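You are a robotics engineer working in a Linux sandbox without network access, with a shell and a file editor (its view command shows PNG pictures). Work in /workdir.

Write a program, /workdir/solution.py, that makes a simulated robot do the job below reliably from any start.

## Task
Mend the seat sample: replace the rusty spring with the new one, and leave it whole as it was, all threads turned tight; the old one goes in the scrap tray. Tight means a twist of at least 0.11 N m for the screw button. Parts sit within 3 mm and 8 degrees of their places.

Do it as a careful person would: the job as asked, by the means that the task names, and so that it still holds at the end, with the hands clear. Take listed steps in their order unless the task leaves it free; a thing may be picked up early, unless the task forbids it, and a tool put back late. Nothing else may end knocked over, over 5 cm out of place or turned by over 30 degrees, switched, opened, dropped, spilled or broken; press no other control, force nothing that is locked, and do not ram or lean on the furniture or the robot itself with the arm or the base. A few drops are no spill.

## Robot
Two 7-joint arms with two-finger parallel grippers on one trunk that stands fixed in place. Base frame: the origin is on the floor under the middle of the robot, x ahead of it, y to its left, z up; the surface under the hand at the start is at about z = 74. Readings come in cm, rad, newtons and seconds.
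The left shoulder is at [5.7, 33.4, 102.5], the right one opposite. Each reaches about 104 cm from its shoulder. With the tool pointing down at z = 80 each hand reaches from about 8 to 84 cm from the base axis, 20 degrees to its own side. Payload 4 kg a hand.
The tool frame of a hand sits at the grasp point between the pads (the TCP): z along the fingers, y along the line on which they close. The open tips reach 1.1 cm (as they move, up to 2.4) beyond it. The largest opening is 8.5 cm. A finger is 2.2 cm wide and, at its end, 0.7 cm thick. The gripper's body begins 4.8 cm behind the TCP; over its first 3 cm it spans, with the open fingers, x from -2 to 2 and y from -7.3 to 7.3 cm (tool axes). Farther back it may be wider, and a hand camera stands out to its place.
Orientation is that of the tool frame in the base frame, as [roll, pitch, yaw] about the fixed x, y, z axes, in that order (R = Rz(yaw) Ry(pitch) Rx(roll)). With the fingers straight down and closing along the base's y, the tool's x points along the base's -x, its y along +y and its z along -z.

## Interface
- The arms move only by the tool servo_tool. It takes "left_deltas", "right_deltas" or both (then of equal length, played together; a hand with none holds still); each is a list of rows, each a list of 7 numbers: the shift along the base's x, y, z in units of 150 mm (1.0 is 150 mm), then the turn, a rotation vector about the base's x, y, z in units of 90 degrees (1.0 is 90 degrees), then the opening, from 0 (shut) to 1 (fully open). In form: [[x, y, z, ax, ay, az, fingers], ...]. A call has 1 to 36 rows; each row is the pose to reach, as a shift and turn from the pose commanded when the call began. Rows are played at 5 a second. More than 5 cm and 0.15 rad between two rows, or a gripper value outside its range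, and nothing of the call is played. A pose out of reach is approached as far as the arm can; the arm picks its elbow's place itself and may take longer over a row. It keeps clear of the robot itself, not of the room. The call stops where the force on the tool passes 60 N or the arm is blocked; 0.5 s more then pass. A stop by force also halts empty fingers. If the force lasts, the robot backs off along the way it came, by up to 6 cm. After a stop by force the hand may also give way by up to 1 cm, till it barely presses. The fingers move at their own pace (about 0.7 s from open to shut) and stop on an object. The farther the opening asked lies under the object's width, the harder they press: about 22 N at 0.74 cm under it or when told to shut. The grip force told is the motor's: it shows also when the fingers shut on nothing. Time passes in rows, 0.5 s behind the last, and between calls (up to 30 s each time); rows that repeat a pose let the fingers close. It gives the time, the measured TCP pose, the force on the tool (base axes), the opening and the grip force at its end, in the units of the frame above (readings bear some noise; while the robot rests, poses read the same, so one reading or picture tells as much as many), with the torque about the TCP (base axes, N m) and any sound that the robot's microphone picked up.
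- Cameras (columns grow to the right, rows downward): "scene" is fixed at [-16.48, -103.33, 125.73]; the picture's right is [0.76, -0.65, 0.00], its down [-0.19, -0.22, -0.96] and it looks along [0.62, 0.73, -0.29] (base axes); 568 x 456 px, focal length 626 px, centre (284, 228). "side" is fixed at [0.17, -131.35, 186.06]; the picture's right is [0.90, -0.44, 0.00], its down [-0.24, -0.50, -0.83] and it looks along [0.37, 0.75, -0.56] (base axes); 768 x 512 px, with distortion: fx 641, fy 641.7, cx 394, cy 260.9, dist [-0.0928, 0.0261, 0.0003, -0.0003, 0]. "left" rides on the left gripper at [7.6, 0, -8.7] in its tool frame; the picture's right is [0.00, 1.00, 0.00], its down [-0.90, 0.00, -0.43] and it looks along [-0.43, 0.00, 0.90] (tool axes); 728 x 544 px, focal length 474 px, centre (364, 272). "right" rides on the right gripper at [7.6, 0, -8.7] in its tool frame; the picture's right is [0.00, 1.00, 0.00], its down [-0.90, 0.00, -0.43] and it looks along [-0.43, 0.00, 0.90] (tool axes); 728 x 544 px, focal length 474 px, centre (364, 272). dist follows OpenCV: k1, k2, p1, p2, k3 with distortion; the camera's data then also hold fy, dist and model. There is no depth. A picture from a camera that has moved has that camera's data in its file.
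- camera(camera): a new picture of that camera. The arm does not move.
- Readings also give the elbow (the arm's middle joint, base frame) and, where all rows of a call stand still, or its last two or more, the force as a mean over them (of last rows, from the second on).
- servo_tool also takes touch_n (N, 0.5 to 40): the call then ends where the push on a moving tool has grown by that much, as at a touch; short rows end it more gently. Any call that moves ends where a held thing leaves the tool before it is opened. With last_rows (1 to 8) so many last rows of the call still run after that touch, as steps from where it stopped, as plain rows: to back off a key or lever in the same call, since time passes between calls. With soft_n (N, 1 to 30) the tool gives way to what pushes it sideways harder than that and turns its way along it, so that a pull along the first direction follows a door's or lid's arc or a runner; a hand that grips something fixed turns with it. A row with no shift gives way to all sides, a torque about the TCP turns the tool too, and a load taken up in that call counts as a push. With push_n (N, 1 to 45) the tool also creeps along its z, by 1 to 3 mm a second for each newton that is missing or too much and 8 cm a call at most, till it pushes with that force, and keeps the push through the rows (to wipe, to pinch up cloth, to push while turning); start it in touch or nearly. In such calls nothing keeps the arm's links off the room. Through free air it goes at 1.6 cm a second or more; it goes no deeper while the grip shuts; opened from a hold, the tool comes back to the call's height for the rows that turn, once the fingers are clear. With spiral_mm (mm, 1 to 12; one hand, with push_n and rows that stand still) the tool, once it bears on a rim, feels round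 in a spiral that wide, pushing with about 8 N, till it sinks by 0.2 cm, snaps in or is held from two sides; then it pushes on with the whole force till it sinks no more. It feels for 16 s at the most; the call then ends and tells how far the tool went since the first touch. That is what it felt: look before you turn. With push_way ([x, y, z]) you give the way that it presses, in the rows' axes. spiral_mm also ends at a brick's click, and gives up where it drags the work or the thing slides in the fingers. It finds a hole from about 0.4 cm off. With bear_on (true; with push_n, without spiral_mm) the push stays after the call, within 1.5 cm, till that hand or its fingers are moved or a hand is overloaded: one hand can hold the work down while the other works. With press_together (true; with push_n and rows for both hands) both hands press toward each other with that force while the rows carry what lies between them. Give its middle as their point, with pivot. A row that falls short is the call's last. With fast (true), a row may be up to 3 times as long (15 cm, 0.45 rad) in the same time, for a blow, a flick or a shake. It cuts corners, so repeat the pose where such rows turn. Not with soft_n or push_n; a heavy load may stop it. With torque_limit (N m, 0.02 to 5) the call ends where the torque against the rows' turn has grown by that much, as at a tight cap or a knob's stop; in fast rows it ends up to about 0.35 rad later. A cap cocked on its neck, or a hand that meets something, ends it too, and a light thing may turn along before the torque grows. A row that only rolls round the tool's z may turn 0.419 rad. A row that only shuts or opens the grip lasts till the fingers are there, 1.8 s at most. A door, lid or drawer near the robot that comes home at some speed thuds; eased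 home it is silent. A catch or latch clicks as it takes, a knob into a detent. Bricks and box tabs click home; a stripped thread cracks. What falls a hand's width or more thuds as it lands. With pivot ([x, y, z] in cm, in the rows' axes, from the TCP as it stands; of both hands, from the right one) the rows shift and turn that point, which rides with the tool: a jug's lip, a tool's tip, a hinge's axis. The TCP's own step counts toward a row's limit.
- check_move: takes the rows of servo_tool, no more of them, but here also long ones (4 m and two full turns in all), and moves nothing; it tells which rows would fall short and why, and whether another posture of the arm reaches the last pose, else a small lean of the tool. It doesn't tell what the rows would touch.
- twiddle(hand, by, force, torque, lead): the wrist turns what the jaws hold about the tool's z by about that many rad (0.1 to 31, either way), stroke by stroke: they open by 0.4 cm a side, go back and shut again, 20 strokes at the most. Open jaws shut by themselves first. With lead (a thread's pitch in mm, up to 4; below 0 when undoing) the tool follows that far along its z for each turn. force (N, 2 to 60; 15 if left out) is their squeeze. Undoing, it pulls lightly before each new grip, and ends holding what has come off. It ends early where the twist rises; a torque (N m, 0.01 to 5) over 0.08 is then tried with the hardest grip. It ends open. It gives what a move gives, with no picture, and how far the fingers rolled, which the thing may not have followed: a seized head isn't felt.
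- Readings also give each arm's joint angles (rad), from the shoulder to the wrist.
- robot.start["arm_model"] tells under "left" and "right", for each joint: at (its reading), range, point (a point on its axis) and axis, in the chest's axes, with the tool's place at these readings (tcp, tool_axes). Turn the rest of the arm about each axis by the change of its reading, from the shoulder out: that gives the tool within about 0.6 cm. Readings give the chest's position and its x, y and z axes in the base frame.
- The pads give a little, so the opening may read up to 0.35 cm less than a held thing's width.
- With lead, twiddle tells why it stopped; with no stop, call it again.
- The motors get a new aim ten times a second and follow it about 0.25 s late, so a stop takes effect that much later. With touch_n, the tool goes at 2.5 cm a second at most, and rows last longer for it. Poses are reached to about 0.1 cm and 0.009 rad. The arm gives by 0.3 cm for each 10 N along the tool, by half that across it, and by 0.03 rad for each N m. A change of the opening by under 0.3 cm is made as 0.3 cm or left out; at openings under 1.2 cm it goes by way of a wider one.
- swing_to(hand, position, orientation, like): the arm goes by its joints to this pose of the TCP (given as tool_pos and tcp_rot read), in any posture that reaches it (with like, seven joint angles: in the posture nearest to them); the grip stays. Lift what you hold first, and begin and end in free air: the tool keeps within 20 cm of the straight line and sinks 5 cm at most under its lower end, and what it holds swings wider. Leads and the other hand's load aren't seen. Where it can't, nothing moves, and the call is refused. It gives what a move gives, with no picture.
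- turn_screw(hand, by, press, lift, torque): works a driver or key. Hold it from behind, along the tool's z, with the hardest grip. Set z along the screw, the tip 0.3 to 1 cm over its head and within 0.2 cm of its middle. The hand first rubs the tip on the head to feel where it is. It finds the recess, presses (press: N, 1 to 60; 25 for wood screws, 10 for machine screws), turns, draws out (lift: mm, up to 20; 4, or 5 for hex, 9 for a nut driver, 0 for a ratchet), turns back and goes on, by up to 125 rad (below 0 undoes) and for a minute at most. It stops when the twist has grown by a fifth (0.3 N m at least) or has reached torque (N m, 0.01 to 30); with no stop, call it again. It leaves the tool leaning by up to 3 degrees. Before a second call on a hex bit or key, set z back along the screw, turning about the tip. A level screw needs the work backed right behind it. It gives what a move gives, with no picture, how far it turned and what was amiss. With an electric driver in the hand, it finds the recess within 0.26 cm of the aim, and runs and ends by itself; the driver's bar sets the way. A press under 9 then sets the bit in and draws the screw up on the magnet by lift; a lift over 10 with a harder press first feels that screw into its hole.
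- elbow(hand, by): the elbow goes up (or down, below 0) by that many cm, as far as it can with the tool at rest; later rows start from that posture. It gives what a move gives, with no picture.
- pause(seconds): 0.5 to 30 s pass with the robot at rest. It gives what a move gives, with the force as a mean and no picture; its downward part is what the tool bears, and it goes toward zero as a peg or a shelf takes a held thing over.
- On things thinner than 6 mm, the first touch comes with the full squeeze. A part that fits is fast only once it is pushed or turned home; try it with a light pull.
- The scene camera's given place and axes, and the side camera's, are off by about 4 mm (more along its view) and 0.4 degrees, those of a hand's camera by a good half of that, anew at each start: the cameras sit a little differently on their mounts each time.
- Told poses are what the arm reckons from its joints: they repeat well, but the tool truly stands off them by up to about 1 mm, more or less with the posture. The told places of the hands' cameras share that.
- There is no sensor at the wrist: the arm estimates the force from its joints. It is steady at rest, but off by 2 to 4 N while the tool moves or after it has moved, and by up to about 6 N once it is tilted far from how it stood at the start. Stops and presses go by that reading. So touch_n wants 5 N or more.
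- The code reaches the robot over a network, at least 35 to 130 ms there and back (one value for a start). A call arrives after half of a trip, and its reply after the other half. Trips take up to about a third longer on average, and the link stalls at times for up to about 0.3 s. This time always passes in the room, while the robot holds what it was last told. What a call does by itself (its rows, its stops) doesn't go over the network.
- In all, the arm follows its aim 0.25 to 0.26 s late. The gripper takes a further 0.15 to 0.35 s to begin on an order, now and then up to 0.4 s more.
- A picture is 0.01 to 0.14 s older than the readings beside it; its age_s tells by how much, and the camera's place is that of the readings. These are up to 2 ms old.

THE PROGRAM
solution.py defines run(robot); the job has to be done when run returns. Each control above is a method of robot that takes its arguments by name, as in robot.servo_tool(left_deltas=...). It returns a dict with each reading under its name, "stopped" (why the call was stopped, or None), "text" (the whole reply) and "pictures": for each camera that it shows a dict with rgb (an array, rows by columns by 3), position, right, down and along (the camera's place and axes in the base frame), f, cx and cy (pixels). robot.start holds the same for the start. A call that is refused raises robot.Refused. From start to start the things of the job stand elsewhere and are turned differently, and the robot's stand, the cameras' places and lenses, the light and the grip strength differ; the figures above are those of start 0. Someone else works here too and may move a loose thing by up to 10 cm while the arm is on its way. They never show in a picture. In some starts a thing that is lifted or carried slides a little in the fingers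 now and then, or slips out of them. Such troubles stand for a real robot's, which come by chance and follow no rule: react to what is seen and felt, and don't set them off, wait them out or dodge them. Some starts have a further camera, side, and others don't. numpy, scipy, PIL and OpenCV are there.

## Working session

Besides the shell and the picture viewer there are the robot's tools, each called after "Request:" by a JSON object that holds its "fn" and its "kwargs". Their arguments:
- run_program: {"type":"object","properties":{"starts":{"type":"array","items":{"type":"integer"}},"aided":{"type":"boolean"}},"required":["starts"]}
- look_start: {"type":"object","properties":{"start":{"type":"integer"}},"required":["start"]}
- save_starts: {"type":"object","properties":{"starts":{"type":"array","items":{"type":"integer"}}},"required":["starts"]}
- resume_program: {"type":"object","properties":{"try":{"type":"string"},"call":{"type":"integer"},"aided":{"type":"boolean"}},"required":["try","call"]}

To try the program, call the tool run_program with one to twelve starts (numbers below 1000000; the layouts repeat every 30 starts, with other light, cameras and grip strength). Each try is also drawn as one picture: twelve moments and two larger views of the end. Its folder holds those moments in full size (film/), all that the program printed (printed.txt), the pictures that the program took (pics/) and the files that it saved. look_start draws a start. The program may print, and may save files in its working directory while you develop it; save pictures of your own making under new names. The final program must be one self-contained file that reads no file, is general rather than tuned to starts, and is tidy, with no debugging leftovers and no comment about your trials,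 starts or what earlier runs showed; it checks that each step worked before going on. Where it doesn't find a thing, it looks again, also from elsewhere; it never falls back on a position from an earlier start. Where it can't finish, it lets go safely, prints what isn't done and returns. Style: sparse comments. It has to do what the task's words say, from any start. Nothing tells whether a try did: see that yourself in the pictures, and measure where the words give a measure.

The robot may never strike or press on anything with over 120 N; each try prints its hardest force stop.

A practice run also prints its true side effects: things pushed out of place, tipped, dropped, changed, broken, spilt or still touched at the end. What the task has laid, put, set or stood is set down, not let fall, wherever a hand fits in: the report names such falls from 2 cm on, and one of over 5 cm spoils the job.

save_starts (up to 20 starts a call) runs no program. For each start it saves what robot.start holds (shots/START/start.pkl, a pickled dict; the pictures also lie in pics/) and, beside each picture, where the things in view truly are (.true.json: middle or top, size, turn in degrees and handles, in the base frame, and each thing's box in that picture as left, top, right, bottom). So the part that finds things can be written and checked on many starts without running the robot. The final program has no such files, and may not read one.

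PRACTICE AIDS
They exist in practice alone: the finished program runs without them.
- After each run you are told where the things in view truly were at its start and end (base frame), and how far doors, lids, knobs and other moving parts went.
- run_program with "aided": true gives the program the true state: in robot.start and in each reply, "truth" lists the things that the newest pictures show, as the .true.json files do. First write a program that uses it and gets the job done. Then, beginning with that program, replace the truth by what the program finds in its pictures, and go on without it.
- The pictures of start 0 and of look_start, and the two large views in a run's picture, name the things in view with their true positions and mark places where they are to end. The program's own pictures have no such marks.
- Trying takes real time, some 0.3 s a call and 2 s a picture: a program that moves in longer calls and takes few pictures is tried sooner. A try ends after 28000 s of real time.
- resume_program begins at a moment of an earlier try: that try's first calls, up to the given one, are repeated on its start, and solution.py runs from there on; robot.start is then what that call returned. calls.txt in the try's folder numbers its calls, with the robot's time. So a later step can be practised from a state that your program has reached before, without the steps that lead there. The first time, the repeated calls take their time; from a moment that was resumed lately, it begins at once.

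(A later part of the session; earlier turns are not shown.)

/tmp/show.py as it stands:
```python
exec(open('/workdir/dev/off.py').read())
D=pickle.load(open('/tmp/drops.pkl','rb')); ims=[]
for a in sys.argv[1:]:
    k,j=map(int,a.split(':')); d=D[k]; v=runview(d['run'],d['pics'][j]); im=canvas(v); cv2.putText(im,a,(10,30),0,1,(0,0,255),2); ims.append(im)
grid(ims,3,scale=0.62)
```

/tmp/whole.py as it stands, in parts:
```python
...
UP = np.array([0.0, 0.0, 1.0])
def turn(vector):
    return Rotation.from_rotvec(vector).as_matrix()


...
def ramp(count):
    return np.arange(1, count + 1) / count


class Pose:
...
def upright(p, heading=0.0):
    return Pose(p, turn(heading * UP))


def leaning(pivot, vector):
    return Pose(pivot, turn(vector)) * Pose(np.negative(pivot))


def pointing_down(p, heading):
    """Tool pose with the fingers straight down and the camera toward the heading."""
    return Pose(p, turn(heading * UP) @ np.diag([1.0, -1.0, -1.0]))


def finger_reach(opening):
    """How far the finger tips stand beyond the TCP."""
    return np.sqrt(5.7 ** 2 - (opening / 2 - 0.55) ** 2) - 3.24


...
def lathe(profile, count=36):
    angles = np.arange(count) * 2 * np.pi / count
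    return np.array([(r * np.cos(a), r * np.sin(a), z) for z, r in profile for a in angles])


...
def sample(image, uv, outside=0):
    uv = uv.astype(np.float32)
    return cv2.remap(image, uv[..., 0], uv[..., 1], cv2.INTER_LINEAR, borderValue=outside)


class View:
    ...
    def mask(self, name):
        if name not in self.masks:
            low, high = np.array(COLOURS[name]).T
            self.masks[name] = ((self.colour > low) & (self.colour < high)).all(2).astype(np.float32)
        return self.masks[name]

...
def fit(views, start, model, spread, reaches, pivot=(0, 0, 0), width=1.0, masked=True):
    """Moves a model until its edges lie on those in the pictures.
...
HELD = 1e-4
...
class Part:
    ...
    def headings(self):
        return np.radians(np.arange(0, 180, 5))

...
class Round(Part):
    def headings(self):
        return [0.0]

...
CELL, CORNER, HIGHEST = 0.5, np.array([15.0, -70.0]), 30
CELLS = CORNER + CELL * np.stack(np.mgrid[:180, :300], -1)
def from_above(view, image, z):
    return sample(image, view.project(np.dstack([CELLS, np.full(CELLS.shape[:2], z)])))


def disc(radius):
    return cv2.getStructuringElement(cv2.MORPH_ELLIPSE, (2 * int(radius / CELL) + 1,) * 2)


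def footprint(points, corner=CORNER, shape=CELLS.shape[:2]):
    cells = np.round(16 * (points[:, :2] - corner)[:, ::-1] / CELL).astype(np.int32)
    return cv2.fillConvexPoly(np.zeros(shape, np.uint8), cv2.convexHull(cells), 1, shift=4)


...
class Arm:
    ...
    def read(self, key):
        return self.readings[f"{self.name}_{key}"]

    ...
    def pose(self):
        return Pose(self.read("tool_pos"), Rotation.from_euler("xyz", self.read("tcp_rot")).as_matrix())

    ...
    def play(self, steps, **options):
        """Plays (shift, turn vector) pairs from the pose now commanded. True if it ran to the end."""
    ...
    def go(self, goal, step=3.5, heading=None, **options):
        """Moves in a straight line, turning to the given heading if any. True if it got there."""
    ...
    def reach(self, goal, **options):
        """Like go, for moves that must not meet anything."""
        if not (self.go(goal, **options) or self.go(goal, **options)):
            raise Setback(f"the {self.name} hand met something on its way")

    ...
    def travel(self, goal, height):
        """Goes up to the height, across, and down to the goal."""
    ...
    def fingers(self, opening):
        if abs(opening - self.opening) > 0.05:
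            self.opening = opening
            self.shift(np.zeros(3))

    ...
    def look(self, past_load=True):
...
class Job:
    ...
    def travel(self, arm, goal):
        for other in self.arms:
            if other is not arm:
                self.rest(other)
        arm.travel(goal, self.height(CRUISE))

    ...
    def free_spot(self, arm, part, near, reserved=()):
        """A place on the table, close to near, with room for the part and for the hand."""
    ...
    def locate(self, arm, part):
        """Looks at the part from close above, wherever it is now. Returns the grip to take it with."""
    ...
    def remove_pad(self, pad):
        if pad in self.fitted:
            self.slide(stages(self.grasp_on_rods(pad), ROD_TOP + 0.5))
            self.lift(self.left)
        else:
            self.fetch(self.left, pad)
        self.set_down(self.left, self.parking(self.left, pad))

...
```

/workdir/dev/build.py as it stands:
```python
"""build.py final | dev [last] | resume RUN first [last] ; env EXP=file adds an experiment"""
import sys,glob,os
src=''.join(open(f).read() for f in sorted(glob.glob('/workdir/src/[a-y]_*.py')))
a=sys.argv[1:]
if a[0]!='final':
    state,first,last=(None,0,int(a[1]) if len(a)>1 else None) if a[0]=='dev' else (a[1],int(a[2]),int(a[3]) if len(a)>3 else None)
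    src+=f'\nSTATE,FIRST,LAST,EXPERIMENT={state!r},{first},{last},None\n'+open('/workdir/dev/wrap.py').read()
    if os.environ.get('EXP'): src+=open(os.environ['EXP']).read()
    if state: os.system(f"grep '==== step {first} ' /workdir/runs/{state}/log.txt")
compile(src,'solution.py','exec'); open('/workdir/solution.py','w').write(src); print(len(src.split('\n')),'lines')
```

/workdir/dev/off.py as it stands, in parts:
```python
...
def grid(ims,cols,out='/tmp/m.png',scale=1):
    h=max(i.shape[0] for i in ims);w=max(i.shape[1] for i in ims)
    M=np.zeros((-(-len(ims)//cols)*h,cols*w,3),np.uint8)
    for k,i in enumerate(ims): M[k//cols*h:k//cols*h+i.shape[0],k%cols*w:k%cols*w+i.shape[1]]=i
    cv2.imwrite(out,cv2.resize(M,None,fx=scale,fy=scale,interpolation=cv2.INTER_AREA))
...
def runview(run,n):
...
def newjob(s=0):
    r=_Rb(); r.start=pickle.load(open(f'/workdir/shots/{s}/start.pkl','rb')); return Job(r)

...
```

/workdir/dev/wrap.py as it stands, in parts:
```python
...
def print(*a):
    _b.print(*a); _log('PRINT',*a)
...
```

```bash
cd /workdir && cat dev/ed.py dev/mock.py
cp /tmp/drops.py dev/drops.py; cp /tmp/show.py dev/show.py
```

```text
def sub(f,a,b):
    f='/workdir/src/'+f; s=open(f).read(); assert s.count(a)==1,(f,a[:60],s.count(a)); open(f,'w').write(s.replace(a,b))
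def between(f,a,b,new):
    f='/workdir/src/'+f; s=open(f).read(); assert s.count(a)==1,(f,a[:60],s.count(a)); i=s.index(a); j=s.index(b,i+1) if b else len(s); open(f,'w').write(s[:i]+new+s[j:])
A,B,C,D,E,F='a_geom.py','b_see.py','c_parts.py','d_map.py','e_arm.py','f_job.py'
"""dry run of solution.py against a crude mock: catches python errors and refused rows only"""
import pickle,sys,os,numpy as np,shutil
from scipy.spatial.transform import Rotation as Ro
S=int(sys.argv[1]) if len(sys.argv)>1 else 0; chaos=float(sys.argv[2]) if len(sys.argv)>2 else 0
rng=np.random.default_rng(int(sys.argv[3]) if len(sys.argv)>3 else 0)
shutil.rmtree('/tmp/mock',ignore_errors=True); os.makedirs('/tmp/mock'); os.chdir('/tmp/mock')
G={'__name__':'sol'}; import types; m=types.ModuleType('sol'); sys.modules['sol']=m; G=m.__dict__
exec(compile(open('/workdir/solution.py').read(),'/workdir/solution.py','exec'),G)
class Rb:
    class Refused(Exception): pass
    def __init__(s):
        s.start=pickle.load(open(f'/workdir/shots/{S}/start.pkl','rb')); s.r={k:v for k,v in s.start.items() if k not in('pictures','arm_model')}; s.moved=0; s.turns=0; s.n=0
    def R(s,h): return Ro.from_euler('xyz',s.r[h+'_tcp_rot']).as_matrix()
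    def reply(s,stop=None): s.n+=1; return dict(s.r,stopped=stop,text='')
    def servo_tool(s,left_deltas=None,right_deltas=None,**o):
        h='left' if left_deltas else 'right'; D=np.array(left_deltas or right_deltas); assert len(D)<=36,len(D)
        d=np.diff(np.r_[np.zeros((1,7)),D],axis=0); assert np.linalg.norm(d[:,:3],axis=1).max()*15<=5 and 0<=D[:,6].min() and D[:,6].max()<=1
        a=np.linalg.norm(d[:,3:6],axis=1).max()*np.pi/2; assert a<=.15 or (a<=.419 and abs(d[:,3:5]).max()<1e-3),a
        job=JOB[0]; arm=getattr(job,h); p=np.array(s.r[h+'_tool_pos']); sh=D[-1,:3]*15; stop=None; roll=D[-1,5]*np.pi/2
        part=arm.load
        if part and 'button' in part.name and abs(p[2]-95.6)<.8 and abs(abs(p[1]-job.sample.p[1])-12.8)<1:
            if abs(roll)>.1: part.mock=getattr(part,'mock',0)+roll/6.283
            if getattr(part,'mock',0)<-.1 and 'torque_limit' in o: stop='torque'; part.mock=-.1
            if getattr(part,'mock',0)<6 and abs(sh[2])>.2 and abs(sh[2])<.35 and len(D)==1: sh=sh*0
        if o.get('touch_n') and not part and p[2]+sh[2]<74+G['finger_reach'](D[-1,6]*8.5): sh[2]=74+G['finger_reach'](0)-p[2]; stop='touch'
        if o.get('touch_n') and rng.random()<chaos: sh*=.5; stop='touch'
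        b0=arm.bearing(p); s.r[h+'_tool_pos']=list(p+sh); s.r[h+'_tcp_rot']=list(Ro.from_matrix(Ro.from_rotvec(D[-1,3:6]*np.pi/2).as_matrix()@s.R(h)).as_euler('xyz'))
        q=list(s.r[h+'_joint angles']); q[6]+=-arm.side*(roll-(arm.bearing(p+sh)-b0)); s.r[h+'_joint angles']=q
        s.r[h+'_gripper_width']=D[-1,6]*8.5+(.6 if part and rng.random()>chaos/10 else 0); s.r['time']+=.2*len(D)+.6; s.r[h+'_gripper_force']=10*(s.r[h+'_gripper_width']>D[-1,6]*8.5+.1)
        if arm.slack(p+sh)<-.3: print('mock: beyond reach',h,(p+sh).round(1))
        return s.reply(stop)
    def elbow(s,hand,by): return s.reply()
    def pause(s,**k): return s.reply()
    def twiddle(s,hand,**k): s.r[hand+'_gripper_width']=4.6; return dict(s.reply('twist'),text='stopped: the twist at the wrist rose to the torque asked for')
    def camera(s,camera):
        p=dict(s.start['pictures'][camera]); R0=Ro.from_euler('xyz',s.start[camera+'_tcp_rot']).as_matrix(); R=s.R(camera)@R0.T
        p['position']=R@(np.array(p['position'])-s.start[camera+'_tool_pos'])+s.r[camera+'_tool_pos']
        for k in('right','down','along'): p[k]=R@np.array(p[k])
        return dict(s.reply(),pictures={camera:p})
rb=Rb(); JOB=[None]; init=G['Job'].__init__
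def ini(self,robot): init(self,robot); JOB[0]=self
G['Job'].__init__=ini
fit=G['fit']; at_start=lambda v:any(np.allclose(v.tool.p,rb.start[h+'_tool_pos'],atol=.05) for h in('left','right'))
def ff(views,start,*a,**k):
    r=fit(views,start,*a,**k)
    if all(map(at_start,views)): return r
    m=.95 if rng.random()>chaos else .2; return G['Fit'](start,m,m,1.0)
G['fit']=ff
carve=G['Table'].carve; G['Table'].carve=lambda s,v: carve(s,v) if at_start(v) else None
def fr(self): self.slot=2.7; self.place_sample(self.sample)
G['Job'].find_rusty=fr
G['run'](rb); print('mock done',rb.n,round(rb.r['time']))
```

```bash
cd /workdir && cat > /tmp/f1.py <<'E'
exec(open('/workdir/dev/off.py').read())
import time
from multiprocessing import Pool
D=pickle.load(open('/tmp/drops.pkl','rb'))
def scored_places(views, part, levels, near, count=3):
    half = int(np.abs(part.solid[:, :2]).max() / CELL) + 12
    kernels=[]
    for heading in part.headings():
        inner = footprint(upright((0, 0, 0), heading)(part.solid), -half * CELL, (2 * half + 1,) * 2)
        ring = cv2.dilate(inner, disc(2.5)) - cv2.dilate(inner, disc(1.0))
        kernels.append(inner / inner.sum() - 0.6 * ring / ring.sum())
    scores=[]
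    for level in levels:
        z = level + part.height / 2
        seen = sum(from_above(view, view.open, z) for view in views)
        votes = sum(from_above(view, view.open * (2 * view.mask(part.colour) - 1), z) for view in views)/np.maximum(seen,1)
        scores.append([cv2.filter2D(votes,-1,k,borderType=cv2.BORDER_CONSTANT) for k in kernels])
    scores=np.array(scores); scores[:,:,np.linalg.norm(CELLS-near[:2],axis=2)>16]=0; out=[]
    while len(out)<count and scores.max()>.2:
        l,k,i,j=np.unravel_index(np.argmax(scores),scores.shape)
        out.append((scores.max(),upright((*CELLS[i,j],levels[l]),part.headings()[k])))
        scores[:,:,np.linalg.norm(CELLS-CELLS[i,j],axis=2)<3]=0
    return out
def attitudes(part):
    if isinstance(part,Pad): return [(r,0,0) for r in(0,.6,-.6,np.pi/2)]
    return [(0,0,0)]+([(np.pi,0,0)] if isinstance(part,Button) else [])+list(lathe([(0,np.pi/2)],8))[:8 if isinstance(part,Button) else 4]
def one(k):
    d=D[k]; job=newjob(0); part=[p for p in job.parts if p.name==d['name']][0]; t0=time.time()
    views=[runview(d['run'],d['pics'][j]) for j in SEL]
    ts=[t for t in d['truth']]; 
    if not ts: return f'{k} no truth'
    fits=[]
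    for sc,place in scored_places(views,part,74+np.arange(0,21.1,1.5),d['p']):
        for a in attitudes(part):
            spread=(1,1,1,.3,.1,.1,HELD) if isinstance(part,Pad) else (1,1,1,.3,.3,HELD,HELD)
            f=fit(views,place*leaning(part.pinch,a),part.model,spread,part.reaches,part.pinch); fits.append((f.sure*min(1,f.seen/.6),f,sc,a))
    if not fits: return f'{k} {part.name} nothing'
    fits.sort(key=lambda x:-x[0]); s,f,sc,a=fits[0]; c=f.pose(part.pinch); t=min(ts,key=lambda t:np.linalg.norm(t['centre']-c))
    tilt=np.degrees(np.arccos(f.pose.R[2,2]))
    other=[x[0] for x in fits if np.linalg.norm(x[1].pose(part.pinch)-c)>.7 or abs(x[1].pose.R[:,2]@f.pose.R[:,2])<.95 or isinstance(part,Button) and x[1].pose.R[:,2]@f.pose.R[:,2]<0]
    return f"{k:2d} {part.name[:10]:10s} sc={sc:.2f} sure={s:.2f} m={f.match:.2f} seen={f.seen:.2f} next={max(other+[0]):.2f} err={(c-t['centre']).round(1)} tilt={tilt:.0f}/{t['tilt']} h={np.degrees(f.pose.heading)%180:.0f}/{t['yaw']%180:.0f} {time.time()-t0:.1f}s"
SEL=eval(sys.argv[1])
if __name__=='__main__':
    cv2.setNumThreads(1)
    with Pool(os.cpu_count()) as P:
        for l in P.imap(one,range(len(D))): print(l)
E
nproc; python3 /tmp/f1.py "[0,1]"
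```

```text
2
 0 right butt sc=1.12 sure=0.17 m=0.21 seen=2.00 next=0.14 err=[-4.  17.6 16.5] tilt=82/180 h=32/101 0.6s
 1 left butto sc=1.10 sure=0.85 m=0.90 seen=2.00 next=0.83 err=[ 0.   0.  -0.1] tilt=2/0 h=180/3 0.6s
 2 cover pad  sc=1.45 sure=0.87 m=0.96 seen=2.00 next=0.61 err=[-0.   0.1  0.1] tilt=31/148 h=89/89 2.1s
 3 soft foam  sc=1.55 sure=0.90 m=0.97 seen=2.00 next=0.74 err=[-0.1 -0.  -0.2] tilt=8/0 h=89/89 2.1s
 4 firm foam  sc=1.51 sure=0.96 m=0.97 seen=1.84 next=0.27 err=[ 0.   0.  -0.2] tilt=7/8 h=89/89 2.0s
 5 right butt sc=1.16 sure=0.23 m=0.24 seen=2.00 next=0.20 err=[ 0.9  9.9 21.2] tilt=84/0 h=178/112 0.7s
 6 left butto sc=1.03 sure=0.86 m=0.89 seen=2.00 next=0.86 err=[-0.  -0.  -0.9] tilt=176/0 h=0/2 0.7s
 7 cover pad  sc=1.52 sure=0.73 m=0.87 seen=2.00 next=0.70 err=[ 0.1 -0.   0.4] tilt=17/0 h=90/90 2.1s
 8 soft foam  sc=1.51 sure=0.81 m=0.94 seen=2.00 next=0.70 err=[-0.  -0.1  0.2] tilt=8/0 h=92/92 2.0s
 9 right butt sc=0.97 sure=0.93 m=0.95 seen=2.00 next=0.91 err=[ 0.1 -0.  -0.7] tilt=177/0 h=0/130 0.4s
10 left butto sc=1.17 sure=0.25 m=0.26 seen=2.00 next=0.20 err=[ 3.3 -6.6 21.5] tilt=98/0 h=3/169 0.7s
11 cover pad  sc=1.53 sure=0.65 m=0.87 seen=1.89 next=0.46 err=[0.  0.  0.2] tilt=9/0 h=90/90 2.3s
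12 soft foam  sc=1.49 sure=0.79 m=0.94 seen=2.00 next=0.61 err=[ 0.  -0.   0.2] tilt=11/0 h=92/92 2.1s
13 firm foam  sc=1.56 sure=0.58 m=0.74 seen=2.00 next=0.57 err=[-0.  -0.1  0.2] tilt=4/0 h=90/90 2.1s
14 felt pad   sc=0.70 sure=0.09 m=0.11 seen=1.56 next=0.07 err=[-13.6   3.3  17.5] tilt=86/136 h=79/90 2.1s
15 rusty spri sc=1.30 sure=0.78 m=0.83 seen=2.00 next=0.51 err=[ 0.1 -0.   0. ] tilt=99/71 h=177/58 0.5s
16 new spring sc=1.15 sure=0.79 m=0.82 seen=2.00 next=0.64 err=[0. 0. 0.] tilt=2/0 h=0/90 0.5s
17 right butt sc=1.22 sure=0.82 m=0.85 seen=2.00 next=0.82 err=[-0.1 -0.1  0.1] tilt=3/0 h=180/177 0.7s
18 left butto sc=1.11 sure=0.83 m=0.87 seen=2.00 next=0.83 err=[-0.1 -0.1 -0.7] tilt=170/0 h=180/173 0.7s
19 cover pad  sc=1.40 sure=0.76 m=0.85 seen=2.00 next=0.35 err=[-0.  -0.1  0.1] tilt=3/0 h=77/77 2.1s
20 soft foam  sc=1.50 sure=0.67 m=0.89 seen=2.00 next=0.29 err=[-0.1 -0.1  0.2] tilt=6/6 h=90/90 2.2s
21 right butt sc=1.09 sure=0.85 m=0.89 seen=2.00 next=0.83 err=[ 0.  -0.1  0.1] tilt=10/0 h=0/138 0.7s
22 left butto sc=1.07 sure=0.88 m=0.93 seen=2.00 next=0.88 err=[-0.1 -0.1 -0.4] tilt=170/0 h=180/170 0.6s
23 cover pad  sc=1.55 sure=0.77 m=0.94 seen=1.89 next=0.62 err=[-0.1 -0.1  0.3] tilt=5/0 h=89/90 2.0s
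24 soft foam  sc=1.59 sure=0.98 m=0.99 seen=1.86 next=0.71 err=[-0.1 -0.1  0.1] tilt=1/0 h=90/90 2.2s
25 firm foam  sc=1.54 sure=0.91 m=0.94 seen=1.90 next=0.60 err=[-0.1 -0.1  0.1] tilt=34/33 h=90/90 2.1s
26 felt pad   sc=0.55 sure=0.67 m=0.81 seen=1.73 next=0.45 err=[ 1.4 -0.3 -0.3] tilt=94/180 h=89/88 2.1s
27 rusty spri sc=1.41 sure=0.63 m=0.65 seen=2.00 next=0.61 err=[-0.2 -0.2 -0.7] tilt=78/56 h=180/91 0.5s
28 new spring sc=1.21 sure=0.85 m=0.88 seen=2.00 next=0.84 err=[-0.   0.2  0.1] tilt=1/0 h=0/90 0.5s
29 right butt sc=1.05 sure=0.88 m=0.91 seen=2.00 next=0.84 err=[ 0.1 -0.1  0.4] tilt=8/180 h=0/143 0.7s
30 left butto sc=1.22 sure=0.90 m=0.93 seen=2.00 next=0.90 err=[0.  0.  0.1] tilt=2/0 h=0/179 0.8s
31 cover pad  sc=1.43 sure=0.87 m=0.94 seen=2.00 next=0.29 err=[ 0.  -0.   0.1] tilt=4/0 h=87/86 2.0s
32 right butt sc=1.09 sure=0.88 m=0.93 seen=2.00 next=0.86 err=[ 0.1  0.1 -0.6] tilt=171/0 h=0/0 0.7s
33 left butto sc=1.13 sure=0.90 m=0.93 seen=2.00 next=0.85 err=[0.1 0.1 0.1] tilt=7/0 h=180/147 0.6s
34 cover pad  sc=1.48 sure=0.87 m=0.91 seen=1.92 next=0.29 err=[ 0.   0.1 -0.1] tilt=0/0 h=45/45 2.1s
35 right butt sc=1.00 sure=0.93 m=0.97 seen=2.00 next=0.89 err=[-0.1 -0.   0. ] tilt=6/0 h=180/154 0.7s
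36 left butto sc=1.16 sure=0.82 m=0.86 seen=2.00 next=0.82 err=[-0.  -0.   0.2] tilt=9/0 h=0/171 0.7s
37 cover pad  sc=1.52 sure=0.64 m=0.91 seen=1.93 next=0.63 err=[-0.1 -0.1  0.4] tilt=31/31 h=90/90 2.1s
38 soft foam  sc=1.50 sure=0.86 m=0.96 seen=2.00 next=0.68 err=[-0.2 -0.  -0. ] tilt=8/0 h=90/90 2.1s
39 firm foam  sc=1.55 sure=0.68 m=0.74 seen=2.00 next=0.64 err=[-0.1 -0.1  0. ] tilt=5/0 h=90/91 1.7s
40 felt pad   sc=1.52 sure=0.74 m=0.84 seen=2.00 next=0.57 err=[-0.1 -0.  -0. ] tilt=7/0 h=89/89 1.9s
41 rusty spri sc=1.30 sure=0.88 m=0.92 seen=2.00 next=0.41 err=[-0.1 -0.1 -0.2] tilt=1/0 h=180/98 0.4s
42 new spring sc=1.17 sure=0.87 m=0.91 seen=2.00 next=0.76 err=[-0.1 -0.   0. ] tilt=1/0 h=180/90 0.4s
```

```bash
cd /workdir
cat > /tmp/s2.py <<'E'
exec(open('/workdir/dev/off.py').read())
def loadjob(run,k):
    st=pickle.load(open(f'/workdir/runs/{run}/state{k}.pkl','rb')); job=newjob(0)
    def dec(e):
        if e[0]=='Pose': return Pose(e[1],e[2])
        if e[0]=='Part': return [p for p in job.parts if p.name==e[1]][0]
        if e[0]=='list': return [dec(x) for x in e[1]]
        return e[1]
    for k,v in st['job'].items(): setattr(job,k,dec(v))
    job.table.__dict__.update(st['table'])
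    for p in job.parts:
        for k,v in st['parts'][p.name].items(): setattr(p,k,dec(v))
    return job
if __name__=='__main__':
  ims=[]
  for run in sorted(os.path.basename(r) for r in glob.glob('/workdir/runs/021*')):
    job=loadjob(run,6); s=f'{run} sample {job.sample.p[:2].round(0)} stack {(job.stack.p-job.sample.p)[:2].round(0)}'
    room=job.room(None); im=np.dstack([np.where(room.to_clutter>0,200,60).astype(np.uint8)]*3); im[room.to_taller[8]<0]=(0,0,120)
    try:
        p=job.free_spot(job.left,job.pads[0],job.sample.p); s+=f' second {(p.p-job.sample.p)[:2].round(0)} h={np.degrees(p.heading):.0f}'
        im[footprint(p(job.pads[0].solid))>0]=(0,200,0)
    except Setback as e: s+=' none'
    print(s); ims.append(im[::-1,::-1])
  grid(ims,4)
E
python3 /tmp/s2.py; sed -n '/^def loadjob/,/return job/p' /tmp/s2.py >> dev/off.py; grep "==== step" runs/021_start31/log.txt
```

```text
021_start31 sample [61.  8.] stack [13.  9.] second [-14.  -1.] h=90
021_start32 sample [56. 13.] stack [-14.  -0.] second [12. 22.] h=105
021_start35 sample [65. 18.] stack [-13.   1.] second [ 7. 31.] h=-15
021_start37 sample [55. 18.] stack [-13.   1.] second [20. 21.] h=15
021_start38 sample [55. 13.] stack [-13.   1.] second [20. 18.] h=105
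021_start41 sample [61. 13.] stack [ 0. 27.] second [-14.  -4.] h=90
021_start42 sample [60.  8.] stack [14. 13.] second [-14.  -1.] h=90
021_start44 sample [61.  9.] stack [13. 17.] second [-15.  -2.] h=105
021_start45 sample [60. 18.] stack [-14.   1.] second [13. -2.] h=90
021_start46 sample [60.  8.] stack [-13.   1.] second [-17.  26.] h=75
021_start48 sample [65.  8.] stack [10. 23.] none
021_start49 sample [60.  8.] stack [13. 22.] second [-9. 22.] h=90
==== step 0 look the job over at call 0
==== step 1 take off the right button at call 15
==== step 2 take off the left button at call 102
==== step 3 take off the cover pad at call 180
==== step 4 take off the soft foam pad at call 218
==== step 5 take off the firm foam pad at call 292
==== step 6 take off the felt pad at call 339
==== step 7 scrap the rusty spring at call 390
==== step 8 fit the new spring at call 422
==== step 9 put back the felt pad at call 451
==== step 10 put back the firm foam pad at call 505
==== step 11 put back the soft foam pad at call 555
==== step 12 put back the cover pad at call 601
==== step 13 screw on the left button at call 643
==== step 14 screw on the right button at call 716
```

View /tmp/m.png

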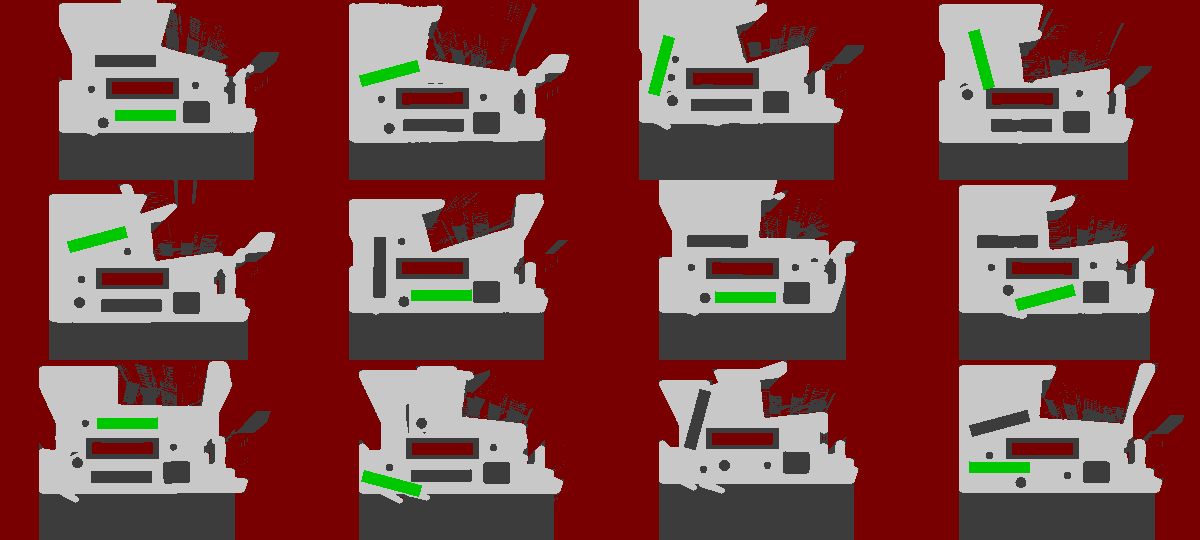

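```bash
cd /workdir && cat > dev/x4.py <<'E'
def pull(job,pad,push,dist):
    arm=job.left; arm.fingers(0.0)
    tip=pad.pose((13.0,0,pad.height)); R=pointing_down((0,0,0),pad.pose.heading).R@turn((0,-0.75,0))
    tool=Pose(tip,R)*Pose((0,0,-finger_reach(0)))+0.75*UP
    job.travel(arm,pointing_down(tool.p+8*UP,pad.pose.heading)); arm.reach(tool+1.5*UP); arm.look()
    arm.go(tool+-1*UP,step=.2,touch_n=5); arm.look()
    way=pad.pose.R[:,0]
    arm.play([(dist*t*way,np.zeros(3)) for t in ramp(10)],push_n=push,push_way=[0,0,-1]); arm.look()
    arm.reach(arm.pose+3*UP); arm.reach(pointing_down(arm.pose.p+8*UP,pad.pose.heading)); job.locate(arm,pad)
def EXPERIMENT(job):
    pull(job,job.pads[3],4,-3); pull(job,job.pads[3],8,3)
    pad=job.pads[2]; job.stack=job.free_spot(job.left,pad,job.sample.p)+-1.8*UP
    job.remove_pad(pad); pull(job,pad,4,3); pull(job,pad,8,-3)
    job.remove_pad(job.pads[1]); pull(job,job.pads[1],4,3)
E
EXP=dev/x4.py python3 dev/build.py resume 021_start31 4
```

```text
==== step 4 take off the soft foam pad at call 218
1509 lines
```

Request:
{"fn": "resume_program", "kwargs": {"try": "021_start31", "call": 218, "aided": true}}

```text
start 31: the program ran to its end; ended at 411 s after 8 calls; force stops 0; side effects: none; picture: runs/026_start31/film.png
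truly, at the start (base frame, cm): frame block middle [60.5, 21.3, 77.9], turned -90.0 degrees; frame block middle [60.5, -4.3, 77.9], turned -90.0 degrees; seat slat middle [60.5, 8.5, 80.1], turned -90.0 degrees; spring middle [60.5, 16.6, 83.2], turned -90.0 degrees; spring middle [43.2, 28.2, 77.0], turned -172.0 degrees; spring middle [60.5, 5.8, 83.2], turned -90.0 degrees; spring middle [60.5, 0.4, 83.2], turned -90.0 degrees; edge foam block middle [60.5, 21.3, 83.2], turned -90.0 degrees; edge foam block middle [60.5, -4.3, 83.2], turned -90.0 degrees; felt pad middle [60.5, 8.5, 86.8], turned -90.0 degrees; firm foam pad middle [60.5, 8.5, 88.3], turned -90.0 degrees; soft foam pad middle [60.5, 8.5, 90.0], turned -90.0 degrees; cover pad middle [60.5, 8.5, 91.7], turned -90.0 degrees; screw button middle [60.5, 21.3, 93.4], turned -90.0 degrees; screw button middle [60.5, -4.3, 93.4], turned -90.0 degrees; rusty spring middle [60.5, 11.2, 83.2], turned -90.0 degrees
truly, at the end (base frame, cm): frame block middle [60.5, 21.3, 77.9], turned -90.0 degrees; frame block middle [60.5, -4.3, 77.9], turned -90.0 degrees; seat slat middle [60.5, 8.5, 80.1], turned -90.0 degrees; spring middle [60.5, 16.6, 83.2], turned -90.0 degrees; spring middle [43.2, 28.2, 77.0], turned -172.0 degrees; spring middle [60.5, 5.8, 83.2], turned -90.0 degrees; spring middle [60.5, 0.4, 83.2], turned -90.0 degrees; edge foam block middle [60.5, 21.3, 83.2], turned -90.0 degrees; edge foam block middle [60.5, -4.3, 83.2], turned -90.0 degrees; felt pad middle [60.5, 8.5, 86.8], turned -90.0 degrees; firm foam pad middle [60.5, 8.5, 88.3], turned -90.0 degrees; soft foam pad middle [60.5, 8.5, 90.0], turned -90.0 degrees; cover pad middle [74.0, 17.0, 74.9], turned -90.0 degrees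; screw button middle [59.9, 34.0, 74.9], turned -1.0 degrees; screw button middle [62.0, -18.0, 74.9], turned -43.0 degrees; rusty spring middle [60.5, 11.2, 83.2], turned -90.0 degrees
RIMENT(job) if EXPERIMENT else job.work()
         ~~~~~~~~~~^^^^^
  File "solution.py", line 1505, in EXPERIMENT
    pull(job,job.pads[3],4,-3); pull(job,job.pads[3],8,3)
    ~~~~^^^^^^^^^^^^^^^^^^^^^^
  File "solution.py", line 1499, in pull
    job.travel(arm,pointing_down(tool.p+8*UP,pad.pose.heading)); arm.reach(tool+1.5*UP); arm.look()
                                                                 ~~~~~~~~~^^^^^^^^^^^^^
  File "solution.py", line 675, in reach
    raise Setback(f"the {self.name} hand met something on its way")
<run_path>.Setback: the left hand met something on its way
```

```bash
cd /workdir && grep -E "^#|~" runs/026_start31/log.txt | cut -c1-260; python3 - <<'E'
import cv2,glob
fs=sorted(glob.glob('/workdir/runs/026_start31/film/*')); print(fs[-4:])
E
```

```text
#219[402|647] l n=1 d=[0. 0. 0.] a=[0. 0. 0.] o=0.0  -> [74.04 24.03 88.78] h=1.57 q7=-1.63 el=26 F=[2.1, -2.1, 1.3] Tz=0.01 w=0.0 gf=18.6 
#220[403|648] l n=2 d=[0.05 0.05 6.67] a=[0. 0. 0.] o=0.0  -> [74.   24.07 95.56] h=1.57 q7=-1.66 el=27 F=[1.7, -1.1, 0.0] Tz=-0.09 w=0.0 gf=18.7 
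#221[404|649] l n=2 d=[-1.5   0.2   3.97] a=[-0.  0.  0.] o=0.0  -> [72.56 24.23 99.51] h=1.57 q7=-1.66 el=27 F=[1.1, -1.6, 0.4] Tz=-0.03 w=0.0 gf=18.4 
#222[406|649] l n=3 d=[ 0.61  7.38 -0.01] a=[-0.  0.  0.] o=0.0  -> [73.22 31.67 99.55] h=1.57 q7=-1.55 el=32 F=[2.4, -0.1, 1.3] Tz=-0.13 w=0.0 gf=18.4 
#223[406|650] l n=1 d=[ 0.83 -0.04 -2.17] a=[-0.  0.  0.] o=0.0  -> [73.94 31.61 97.32] h=1.57 q7=-1.55 el=32 F=[2.8, 0.5, -0.4] Tz=-0.1 w=0.0 gf=19.4 
#224[408|651] l n=4 d=[  0.02  -0.   -11.02] a=[ 0. -0.  0.] o=0.0  -> [74.04 31.58 86.33] h=1.57 q7=-1.51 el=30 F=[1.8, -0.6, 1.9] Tz=-0.03 w=0.0 gf=18.7 
#225[410|652] l n=7 d=[-0.01  0.   -6.51] a=[-0.75 -0.    0.  ] o=0.0  -> [74.48 29.29 82.38] h=1.53 q7=-1.23 el=42 F=[0.9, 0.6, 1.6] Tz=-0.33 w=0.0 gf=18.0 STOP
     ~ the left forearm leant on something, up to 50 N | stopped in row 7 (left hand): the arm was blocked (forearm on something outside); the commanded pose is now the measured one
#226[411|653] l n=2 d=[-0.48  2.3  -2.57] a=[-0.15  0.02  0.03] o=0.0  -> [74.81 27.88 83.16] h=1.49 q7=-1.20 el=42 F=[2.2, -2.0, 2.3] Tz=-0.3 w=0.0 gf=18.3 STOP
     ~ the left forearm leant on something, up to 49 N | stopped in row 2 (left hand): the arm was blocked (forearm on something outside); the commanded pose is now the measured one
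         ~~~~~~~~~~^^^^^
    ~~~~^^^^^^^^^^^^^^^^^^^^^^
                                                                 ~~~~~~~~~^^^^^^^^^^^^^
['/workdir/runs/026_start31/film/08_222s.png', '/workdir/runs/026_start31/film/09_288s.png', '/workdir/runs/026_start31/film/10_346s.png', '/workdir/runs/026_start31/film/11_411s.png']
```

View /workdir/runs/026_start31/film.png

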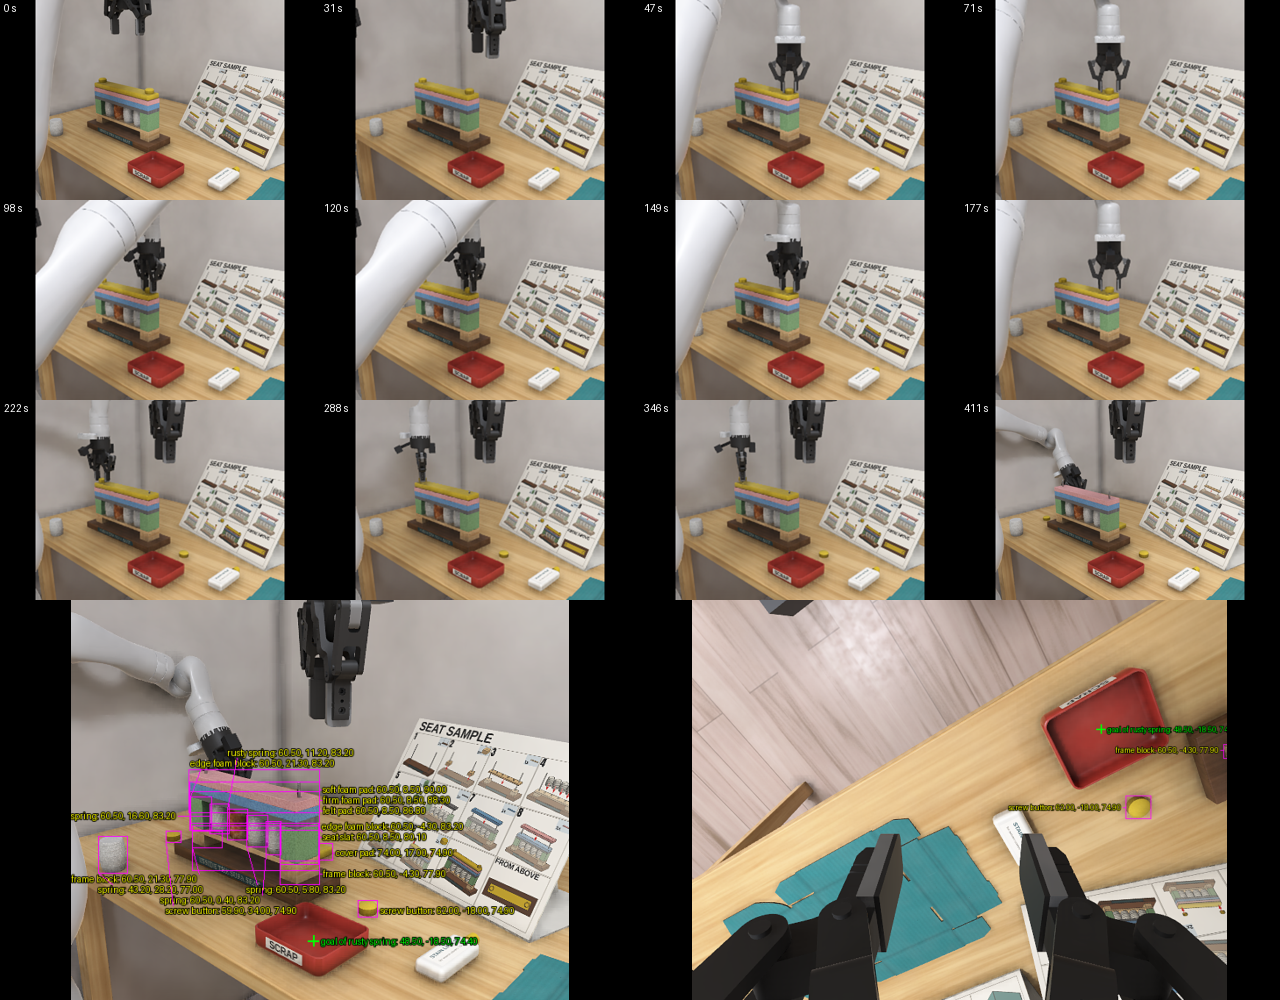

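```bash
cd /workdir && sed -i 's/turn((0,-0.75,0))/turn((0,-0.1,0))/; s/+0.75\*UP/+0.1*UP/' dev/x4.py && EXP=dev/x4.py python3 dev/build.py resume 021_start31 4
```

```text
==== step 4 take off the soft foam pad at call 218
1509 lines
```

Request:
{"fn": "resume_program", "kwargs": {"try": "021_start31", "call": 218, "aided": true}}

```text
start 31: the program ran to its end; ended at 641 s after 222 calls; force stops 0; side effects: none; picture: runs/027_start31/film.png
truly, at the start (base frame, cm): frame block middle [60.5, 21.3, 77.9], turned -90.0 degrees; frame block middle [60.5, -4.3, 77.9], turned -90.0 degrees; seat slat middle [60.5, 8.5, 80.1], turned -90.0 degrees; spring middle [60.5, 16.6, 83.2], turned -90.0 degrees; spring middle [43.2, 28.2, 77.0], turned -172.0 degrees; spring middle [60.5, 5.8, 83.2], turned -90.0 degrees; spring middle [60.5, 0.4, 83.2], turned -90.0 degrees; edge foam block middle [60.5, 21.3, 83.2], turned -90.0 degrees; edge foam block middle [60.5, -4.3, 83.2], turned -90.0 degrees; felt pad middle [60.5, 8.5, 86.8], turned -90.0 degrees; firm foam pad middle [60.5, 8.5, 88.3], turned -90.0 degrees; soft foam pad middle [60.5, 8.5, 90.0], turned -90.0 degrees; cover pad middle [60.5, 8.5, 91.7], turned -90.0 degrees; screw button middle [60.5, 21.3, 93.4], turned -90.0 degrees; screw button middle [60.5, -4.3, 93.4], turned -90.0 degrees; rusty spring middle [60.5, 11.2, 83.2], turned -90.0 degrees
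truly, at the end (base frame, cm): frame block middle [60.5, 21.3, 77.9], turned -90.0 degrees; frame block middle [60.5, -4.3, 77.9], turned -90.0 degrees; seat slat middle [60.5, 8.5, 80.1], turned -90.0 degrees; spring middle [60.5, 16.6, 83.2], turned -90.0 degrees; spring middle [43.2, 28.2, 77.0], turned -172.0 degrees; spring middle [60.5, 5.8, 83.2], turned -90.0 degrees; spring middle [60.5, 0.4, 83.2], turned -90.0 degrees; edge foam block middle [60.5, 21.3, 83.2], turned -90.0 degrees; edge foam block middle [60.5, -4.3, 83.2], turned -90.0 degrees; felt pad middle [60.5, 8.5, 86.8], turned -90.0 degrees; firm foam pad middle [47.5, 8.9, 76.5], turned -88.0 degrees; soft foam pad middle [47.1, 5.0, 74.8], turned -90.0 degrees; cover pad middle [75.4, 25.1, 74.9], turned -87.0 degrees; screw button middle [59.9, 34.0, 74.9], turned -1.0 degrees; screw button middle [62.0, -18.0, 74.9], turned -43.0 degrees; rusty spring middle [60.5, 11.2, 83.2], turned -90.0 degrees
   ~~~~~~~~~~^^^^^
  File "solution.py", line 1508, in EXPERIMENT
    job.remove_pad(job.pads[1]); pull(job,job.pads[1],4,3)
                                 ~~~~^^^^^^^^^^^^^^^^^^^^^
  File "solution.py", line 1503, in pull
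    arm.reach(arm.pose+3*UP); arm.reach(pointing_down(arm.pose.p+8*UP,pad.pose.heading)); job.locate(arm,pad)
                                                                                          ~~~~~~~~~~^^^^^^^^^
  File "solution.py", line 1129, in locate
    raise Setback(f"the {part.name} does not stay put")
<run_path>.Setback: the firm foam pad does not stay put
```

```bash
cd /workdir && grep -E -A3 "push_n" runs/027_start31/log.txt | grep -vE "pic|^--" | sed -E 's/ a=\[[^]]*\]//; s/h=.*F=/F=/' | cut -c1-200; grep -B4 "push_n" runs/027_start31/log.txt | grep -E "touch_n" | cut -c1-200| head -3; tail -40 runs/027_start31/log.txt | grep fit_rest | cut -c1-150 | tail -8
```

```text
#229[414|10] l n=10 d=[ 0.02 -3.    0.  ] o=0.0 {'push_n': 4, 'push_way': [0, 0, -1]} -> [74.02 27.08 78.3 ] F=[1.6, 1.6, 3.0] Tz=-0.14 w=0.0 gf=13.6 
     T cover pad (75.2, 22.1, 74.9) -88.0 0 74.0
#231[415|11] l n=1 d=[ 0.01 -0.07  3.01] o=0.0  -> [73.94 27.11 81.16] F=[1.3, -0.4, -1.0] Tz=-0.05 w=0.0 gf=18.1 
#256[443|31] l n=10 d=[-0.11  3.    0.  ] o=0.0 {'push_n': 8, 'push_way': [0, 0, -1]} -> [74.8  38.38 78.28] F=[0.2, -0.5, 8.0] Tz=-0.01 w=0.0 gf=13.6 
     T cover pad (75.4, 25.1, 74.9) -87.0 0 74.0
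#258[444|33] l n=1 d=[0.09 0.07 2.99] o=0.0  -> [74.66 38.37 80.58] F=[-0.2, -0.2, 0.8] Tz=-0.04 w=0.0 gf=18.7 
#326[514|129] l n=10 d=[ 0.  3. -0.] o=0.0 {'push_n': 4, 'push_way': [0, 0, -1]} -> [47.12 23.2  77.92] F=[2.1, 0.3, 0.9] Tz=-0.12 w=0.0 gf=18.7 
     T soft foam pad (47.0, 7.3, 74.8) -90.0 0 74.0
#328[515|131] l n=1 d=[0.05 0.05 2.92] o=0.0  -> [47.14 23.14 80.86] F=[1.4, 0.2, 0.7] Tz=-0.05 w=0.0 gf=18.5 
#341[532|162] l n=10 d=[-0. -3.  0.] o=0.0 {'push_n': 8, 'push_way': [0, 0, -1]} -> [47.19 17.46 77.74] F=[1.1, 3.5, 5.6] Tz=-0.06 w=0.0 gf=13.1 
     T soft foam pad (47.0, 5.0, 74.6) -90.0 0 73.8
#343[533|164] l n=1 d=[0.07 0.03 2.87] o=0.0  -> [47.14 17.44 80.25] F=[0.8, -1.3, 0.2] Tz=-0.1 w=0.0 gf=18.3 
#412[606|354] l n=10 d=[0. 3. 0.] o=0.0 {'push_n': 4, 'push_way': [0, 0, -1]} -> [47.03 23.07 79.29] F=[2.5, -0.9, 1.8] Tz=-0.08 w=0.0 gf=13.6 
     T firm foam pad (47.3, 9.0, 77.4) -89.0 6 75.1
     T soft foam pad (47.1, 5.0, 74.7) -90.0 0 73.8
#227[412|7] l n=13 d=[ 0.01  0.01 -2.5 ] a=[-0.  0. -0.] o=0.0 {'touch_n': 5} -> [73.99 30.18 78.29] h=1.58 q7=-1.46 el=31 F=[0.7, 0.8, 2.6] Tz=-0.13 w=0.0 gf=13.1 STOP
#254[440|29] l n=13 d=[ 0.    0.01 -2.49] a=[-0. -0. -0.] o=0.0 {'touch_n': 5} -> [74.78 35.28 78.3 ] h=1.61 q7=-1.43 el=34 F=[-0.1, 0.1, 2.5] Tz=-0.02 w=0.0 gf=18.5 STOP
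#324[512|126] l n=13 d=[-0.02 -0.01 -2.51] a=[-0. -0. -0.] o=0.0 {'touch_n': 5} -> [47.05 20.13 78.04] h=1.57 q7=-1.50 el=26 F=[1.6, 1.7, 2.4] Tz=-0.02 w=0.0 gf=16.9 STOP
     fit_resting firm foam pad [47.62 12.5  73.98] h=91.92 tilt=0.00 moved=[0.12 0.   0.  ] m=0.51/0.05 s=0.41
     fit_resting firm foam pad [47.49 16.5  73.98] h=91.91 tilt=0.00 moved=[-0.01 -0.    0.  ] m=0.52/0.05 s=0.41
     fit_resting firm foam pad [47.36 20.5  73.98] h=91.91 tilt=0.00 moved=[-0.14 -0.    0.  ] m=0.52/0.06 s=0.42
     fit_resting firm foam pad [47.75  8.88 73.98] h=91.91 tilt=0.00 moved=[0.25 0.38 0.  ] m=0.62/0.57 s=0.52
     fit_resting firm foam pad [47.62 12.5  73.98] h=91.92 tilt=0.00 moved=[0.12 0.   0.  ] m=0.51/0.05 s=0.41
     fit_resting firm foam pad [47.49 16.5  73.98] h=91.91 tilt=0.00 moved=[-0.01 -0.    0.  ] m=0.52/0.05 s=0.41
     fit_resting firm foam pad [47.36 20.5  73.98] h=91.91 tilt=0.00 moved=[-0.14 -0.    0.  ] m=0.52/0.06 s=0.42
     fit_resting firm foam pad [47.07  8.5  73.98] h=92.01 tilt=0.00 moved=[-0.01  0.26 -0.  ] m=0.99/0.97 s=0.70
```

```bash
cd /workdir && grep -E "  T (cover|soft)|push_n|touch_n': 5|pic" runs/027_start31/log.txt | sed -E 's/ a=\[[^]]*\]//; s/h=.*F=/F=/' | grep -B1 -E "  T |push_n" | grep -v "^--" | cut -c1-110 | grep -vE "T soft foam pad \(60" | head -40; sed -n '/^#219/,/^#229/p' runs/027_start31/log.txt | grep -E "^#[0-9]+\[|~" | cut -c1-170
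```

```text
#226 pic left
     T cover pad (74.2, 18.2, 74.9) -90.0 0 74.0
#228 pic left
     T cover pad (75.1, 24.1, 74.9) -88.0 0 74.0
#229[414|10] l n=10 d=[ 0.02 -3.    0.  ] o=0.0 {'push_n': 4, 'push_way': [0, 0, -1]} -> [74.02 27.08 78.3 ] F
#230 pic left
     T cover pad (75.2, 22.1, 74.9) -88.0 0 74.0
#255 pic left
#256[443|31] l n=10 d=[-0.11  3.    0.  ] o=0.0 {'push_n': 8, 'push_way': [0, 0, -1]} -> [74.8  38.38 78.28] F
#257 pic left
     T cover pad (75.4, 25.1, 74.9) -87.0 0 74.0
#295 pic left
#297 pic left
#299 pic left
#301 pic left
#303 pic left
#305 pic left
#310 pic left
     T soft foam pad (47.0, 7.1, 76.7) -90.0 0 75.8
#317 pic left
     T soft foam pad (47.0, 7.0, 74.8) -90.0 0 74.0
#325 pic left
#326[514|129] l n=10 d=[ 0.  3. -0.] o=0.0 {'push_n': 4, 'push_way': [0, 0, -1]} -> [47.12 23.2  77.92] F=[2.1
#327 pic left
     T soft foam pad (47.0, 7.3, 74.8) -90.0 0 74.0
#340 pic left
     T soft foam pad (47.0, 7.3, 74.7) -90.0 0 73.9
#341[532|162] l n=10 d=[-0. -3.  0.] o=0.0 {'push_n': 8, 'push_way': [0, 0, -1]} -> [47.19 17.46 77.74] F=[1.1
#342 pic left
     T soft foam pad (47.0, 5.0, 74.6) -90.0 0 73.8
#348 pic left
     T soft foam pad (47.0, 5.0, 74.8) -90.0 0 74.0
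#411 pic left
#412[606|354] l n=10 d=[0. 3. 0.] o=0.0 {'push_n': 4, 'push_way': [0, 0, -1]} -> [47.03 23.07 79.29] F=[2.5, -
#413 pic left
     T soft foam pad (47.1, 5.0, 74.7) -90.0 0 73.8
#419 pic left
     T soft foam pad (47.1, 5.0, 74.8) -90.0 0 74.0
#219[402|2] l n=1 d=[0. 0. 0.] a=[0. 0. 0.] o=0.0  -> [74.01 24.03 88.9 ] h=1.57 q7=-1.63 el=26 F=[2.1, -2.1, 1.0] Tz=-0.01 w=0.0 gf=18.5 
#220[403|2] l n=2 d=[0.03 0.04 6.71] a=[0. 0. 0.] o=0.0  -> [74.   24.07 95.52] h=1.57 q7=-1.66 el=27 F=[1.8, -0.9, -0.6] Tz=-0.07 w=0.0 gf=18.4 
#221[404|3] l n=2 d=[-1.48  0.2   3.92] a=[-0. -0. -0.] o=0.0  -> [72.53 24.2  99.5 ] h=1.57 q7=-1.66 el=27 F=[0.9, -1.6, 0.5] Tz=-0.01 w=0.0 gf=19.0 
#222[406|3] l n=2 d=[ 0.56  6.   -0.01] a=[-0. -0.  0.] o=0.0  -> [73.06 30.26 99.48] h=1.57 q7=-1.57 el=31 F=[2.4, 0.0, 0.6] Tz=-0.07 w=0.0 gf=18.5 
#223[406|4] l n=1 d=[ 0.93 -0.06 -2.32] a=[ 0. -0.  0.] o=0.0  -> [74.02 30.26 97.16] h=1.57 q7=-1.57 el=31 F=[2.5, -0.7, -0.2] Tz=-0.03 w=0.0 gf=18.5 
#224[408|5] l n=4 d=[ -0.    -0.02 -10.86] a=[ 0. -0.  0.] o=0.0  -> [74.06 30.2  86.35] h=1.57 q7=-1.53 el=30 F=[1.3, 0.4, 1.5] Tz=0.01 w=0.0 gf=18.9 
#225[409|5] l n=2 d=[-0.02 -0.01 -6.52] a=[-0.1 -0.   0. ] o=0.0  -> [73.99 30.16 79.79] h=1.58 q7=-1.46 el=31 F=[1.2, 0.6, 0.6] Tz=-0.1 w=0.0 gf=18.6 
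#227[412|7] l n=13 d=[ 0.01  0.01 -2.5 ] a=[-0.  0. -0.] o=0.0 {'touch_n': 5} -> [73.99 30.18 78.29] h=1.58 q7=-1.46 el=31 F=[0.7, 0.8, 2.6] Tz=-0.13 w=0.0 gf=13.1 STOP
     ~ stopped in row 11 (left hand): the force on the tool changed by as much as was asked; the commanded pose now lies on the row's line, as far along as the tool got
#229[414|10] l n=10 d=[ 0.02 -3.    0.  ] a=[0. 0. 0.] o=0.0 {'push_n': 4, 'push_way': [0, 0, -1]} -> [74.02 27.08 78.3 ] h=1.58 q7=-1.50 el=30 F=[1.6, 1.6, 3.0] Tz=-0.14
```

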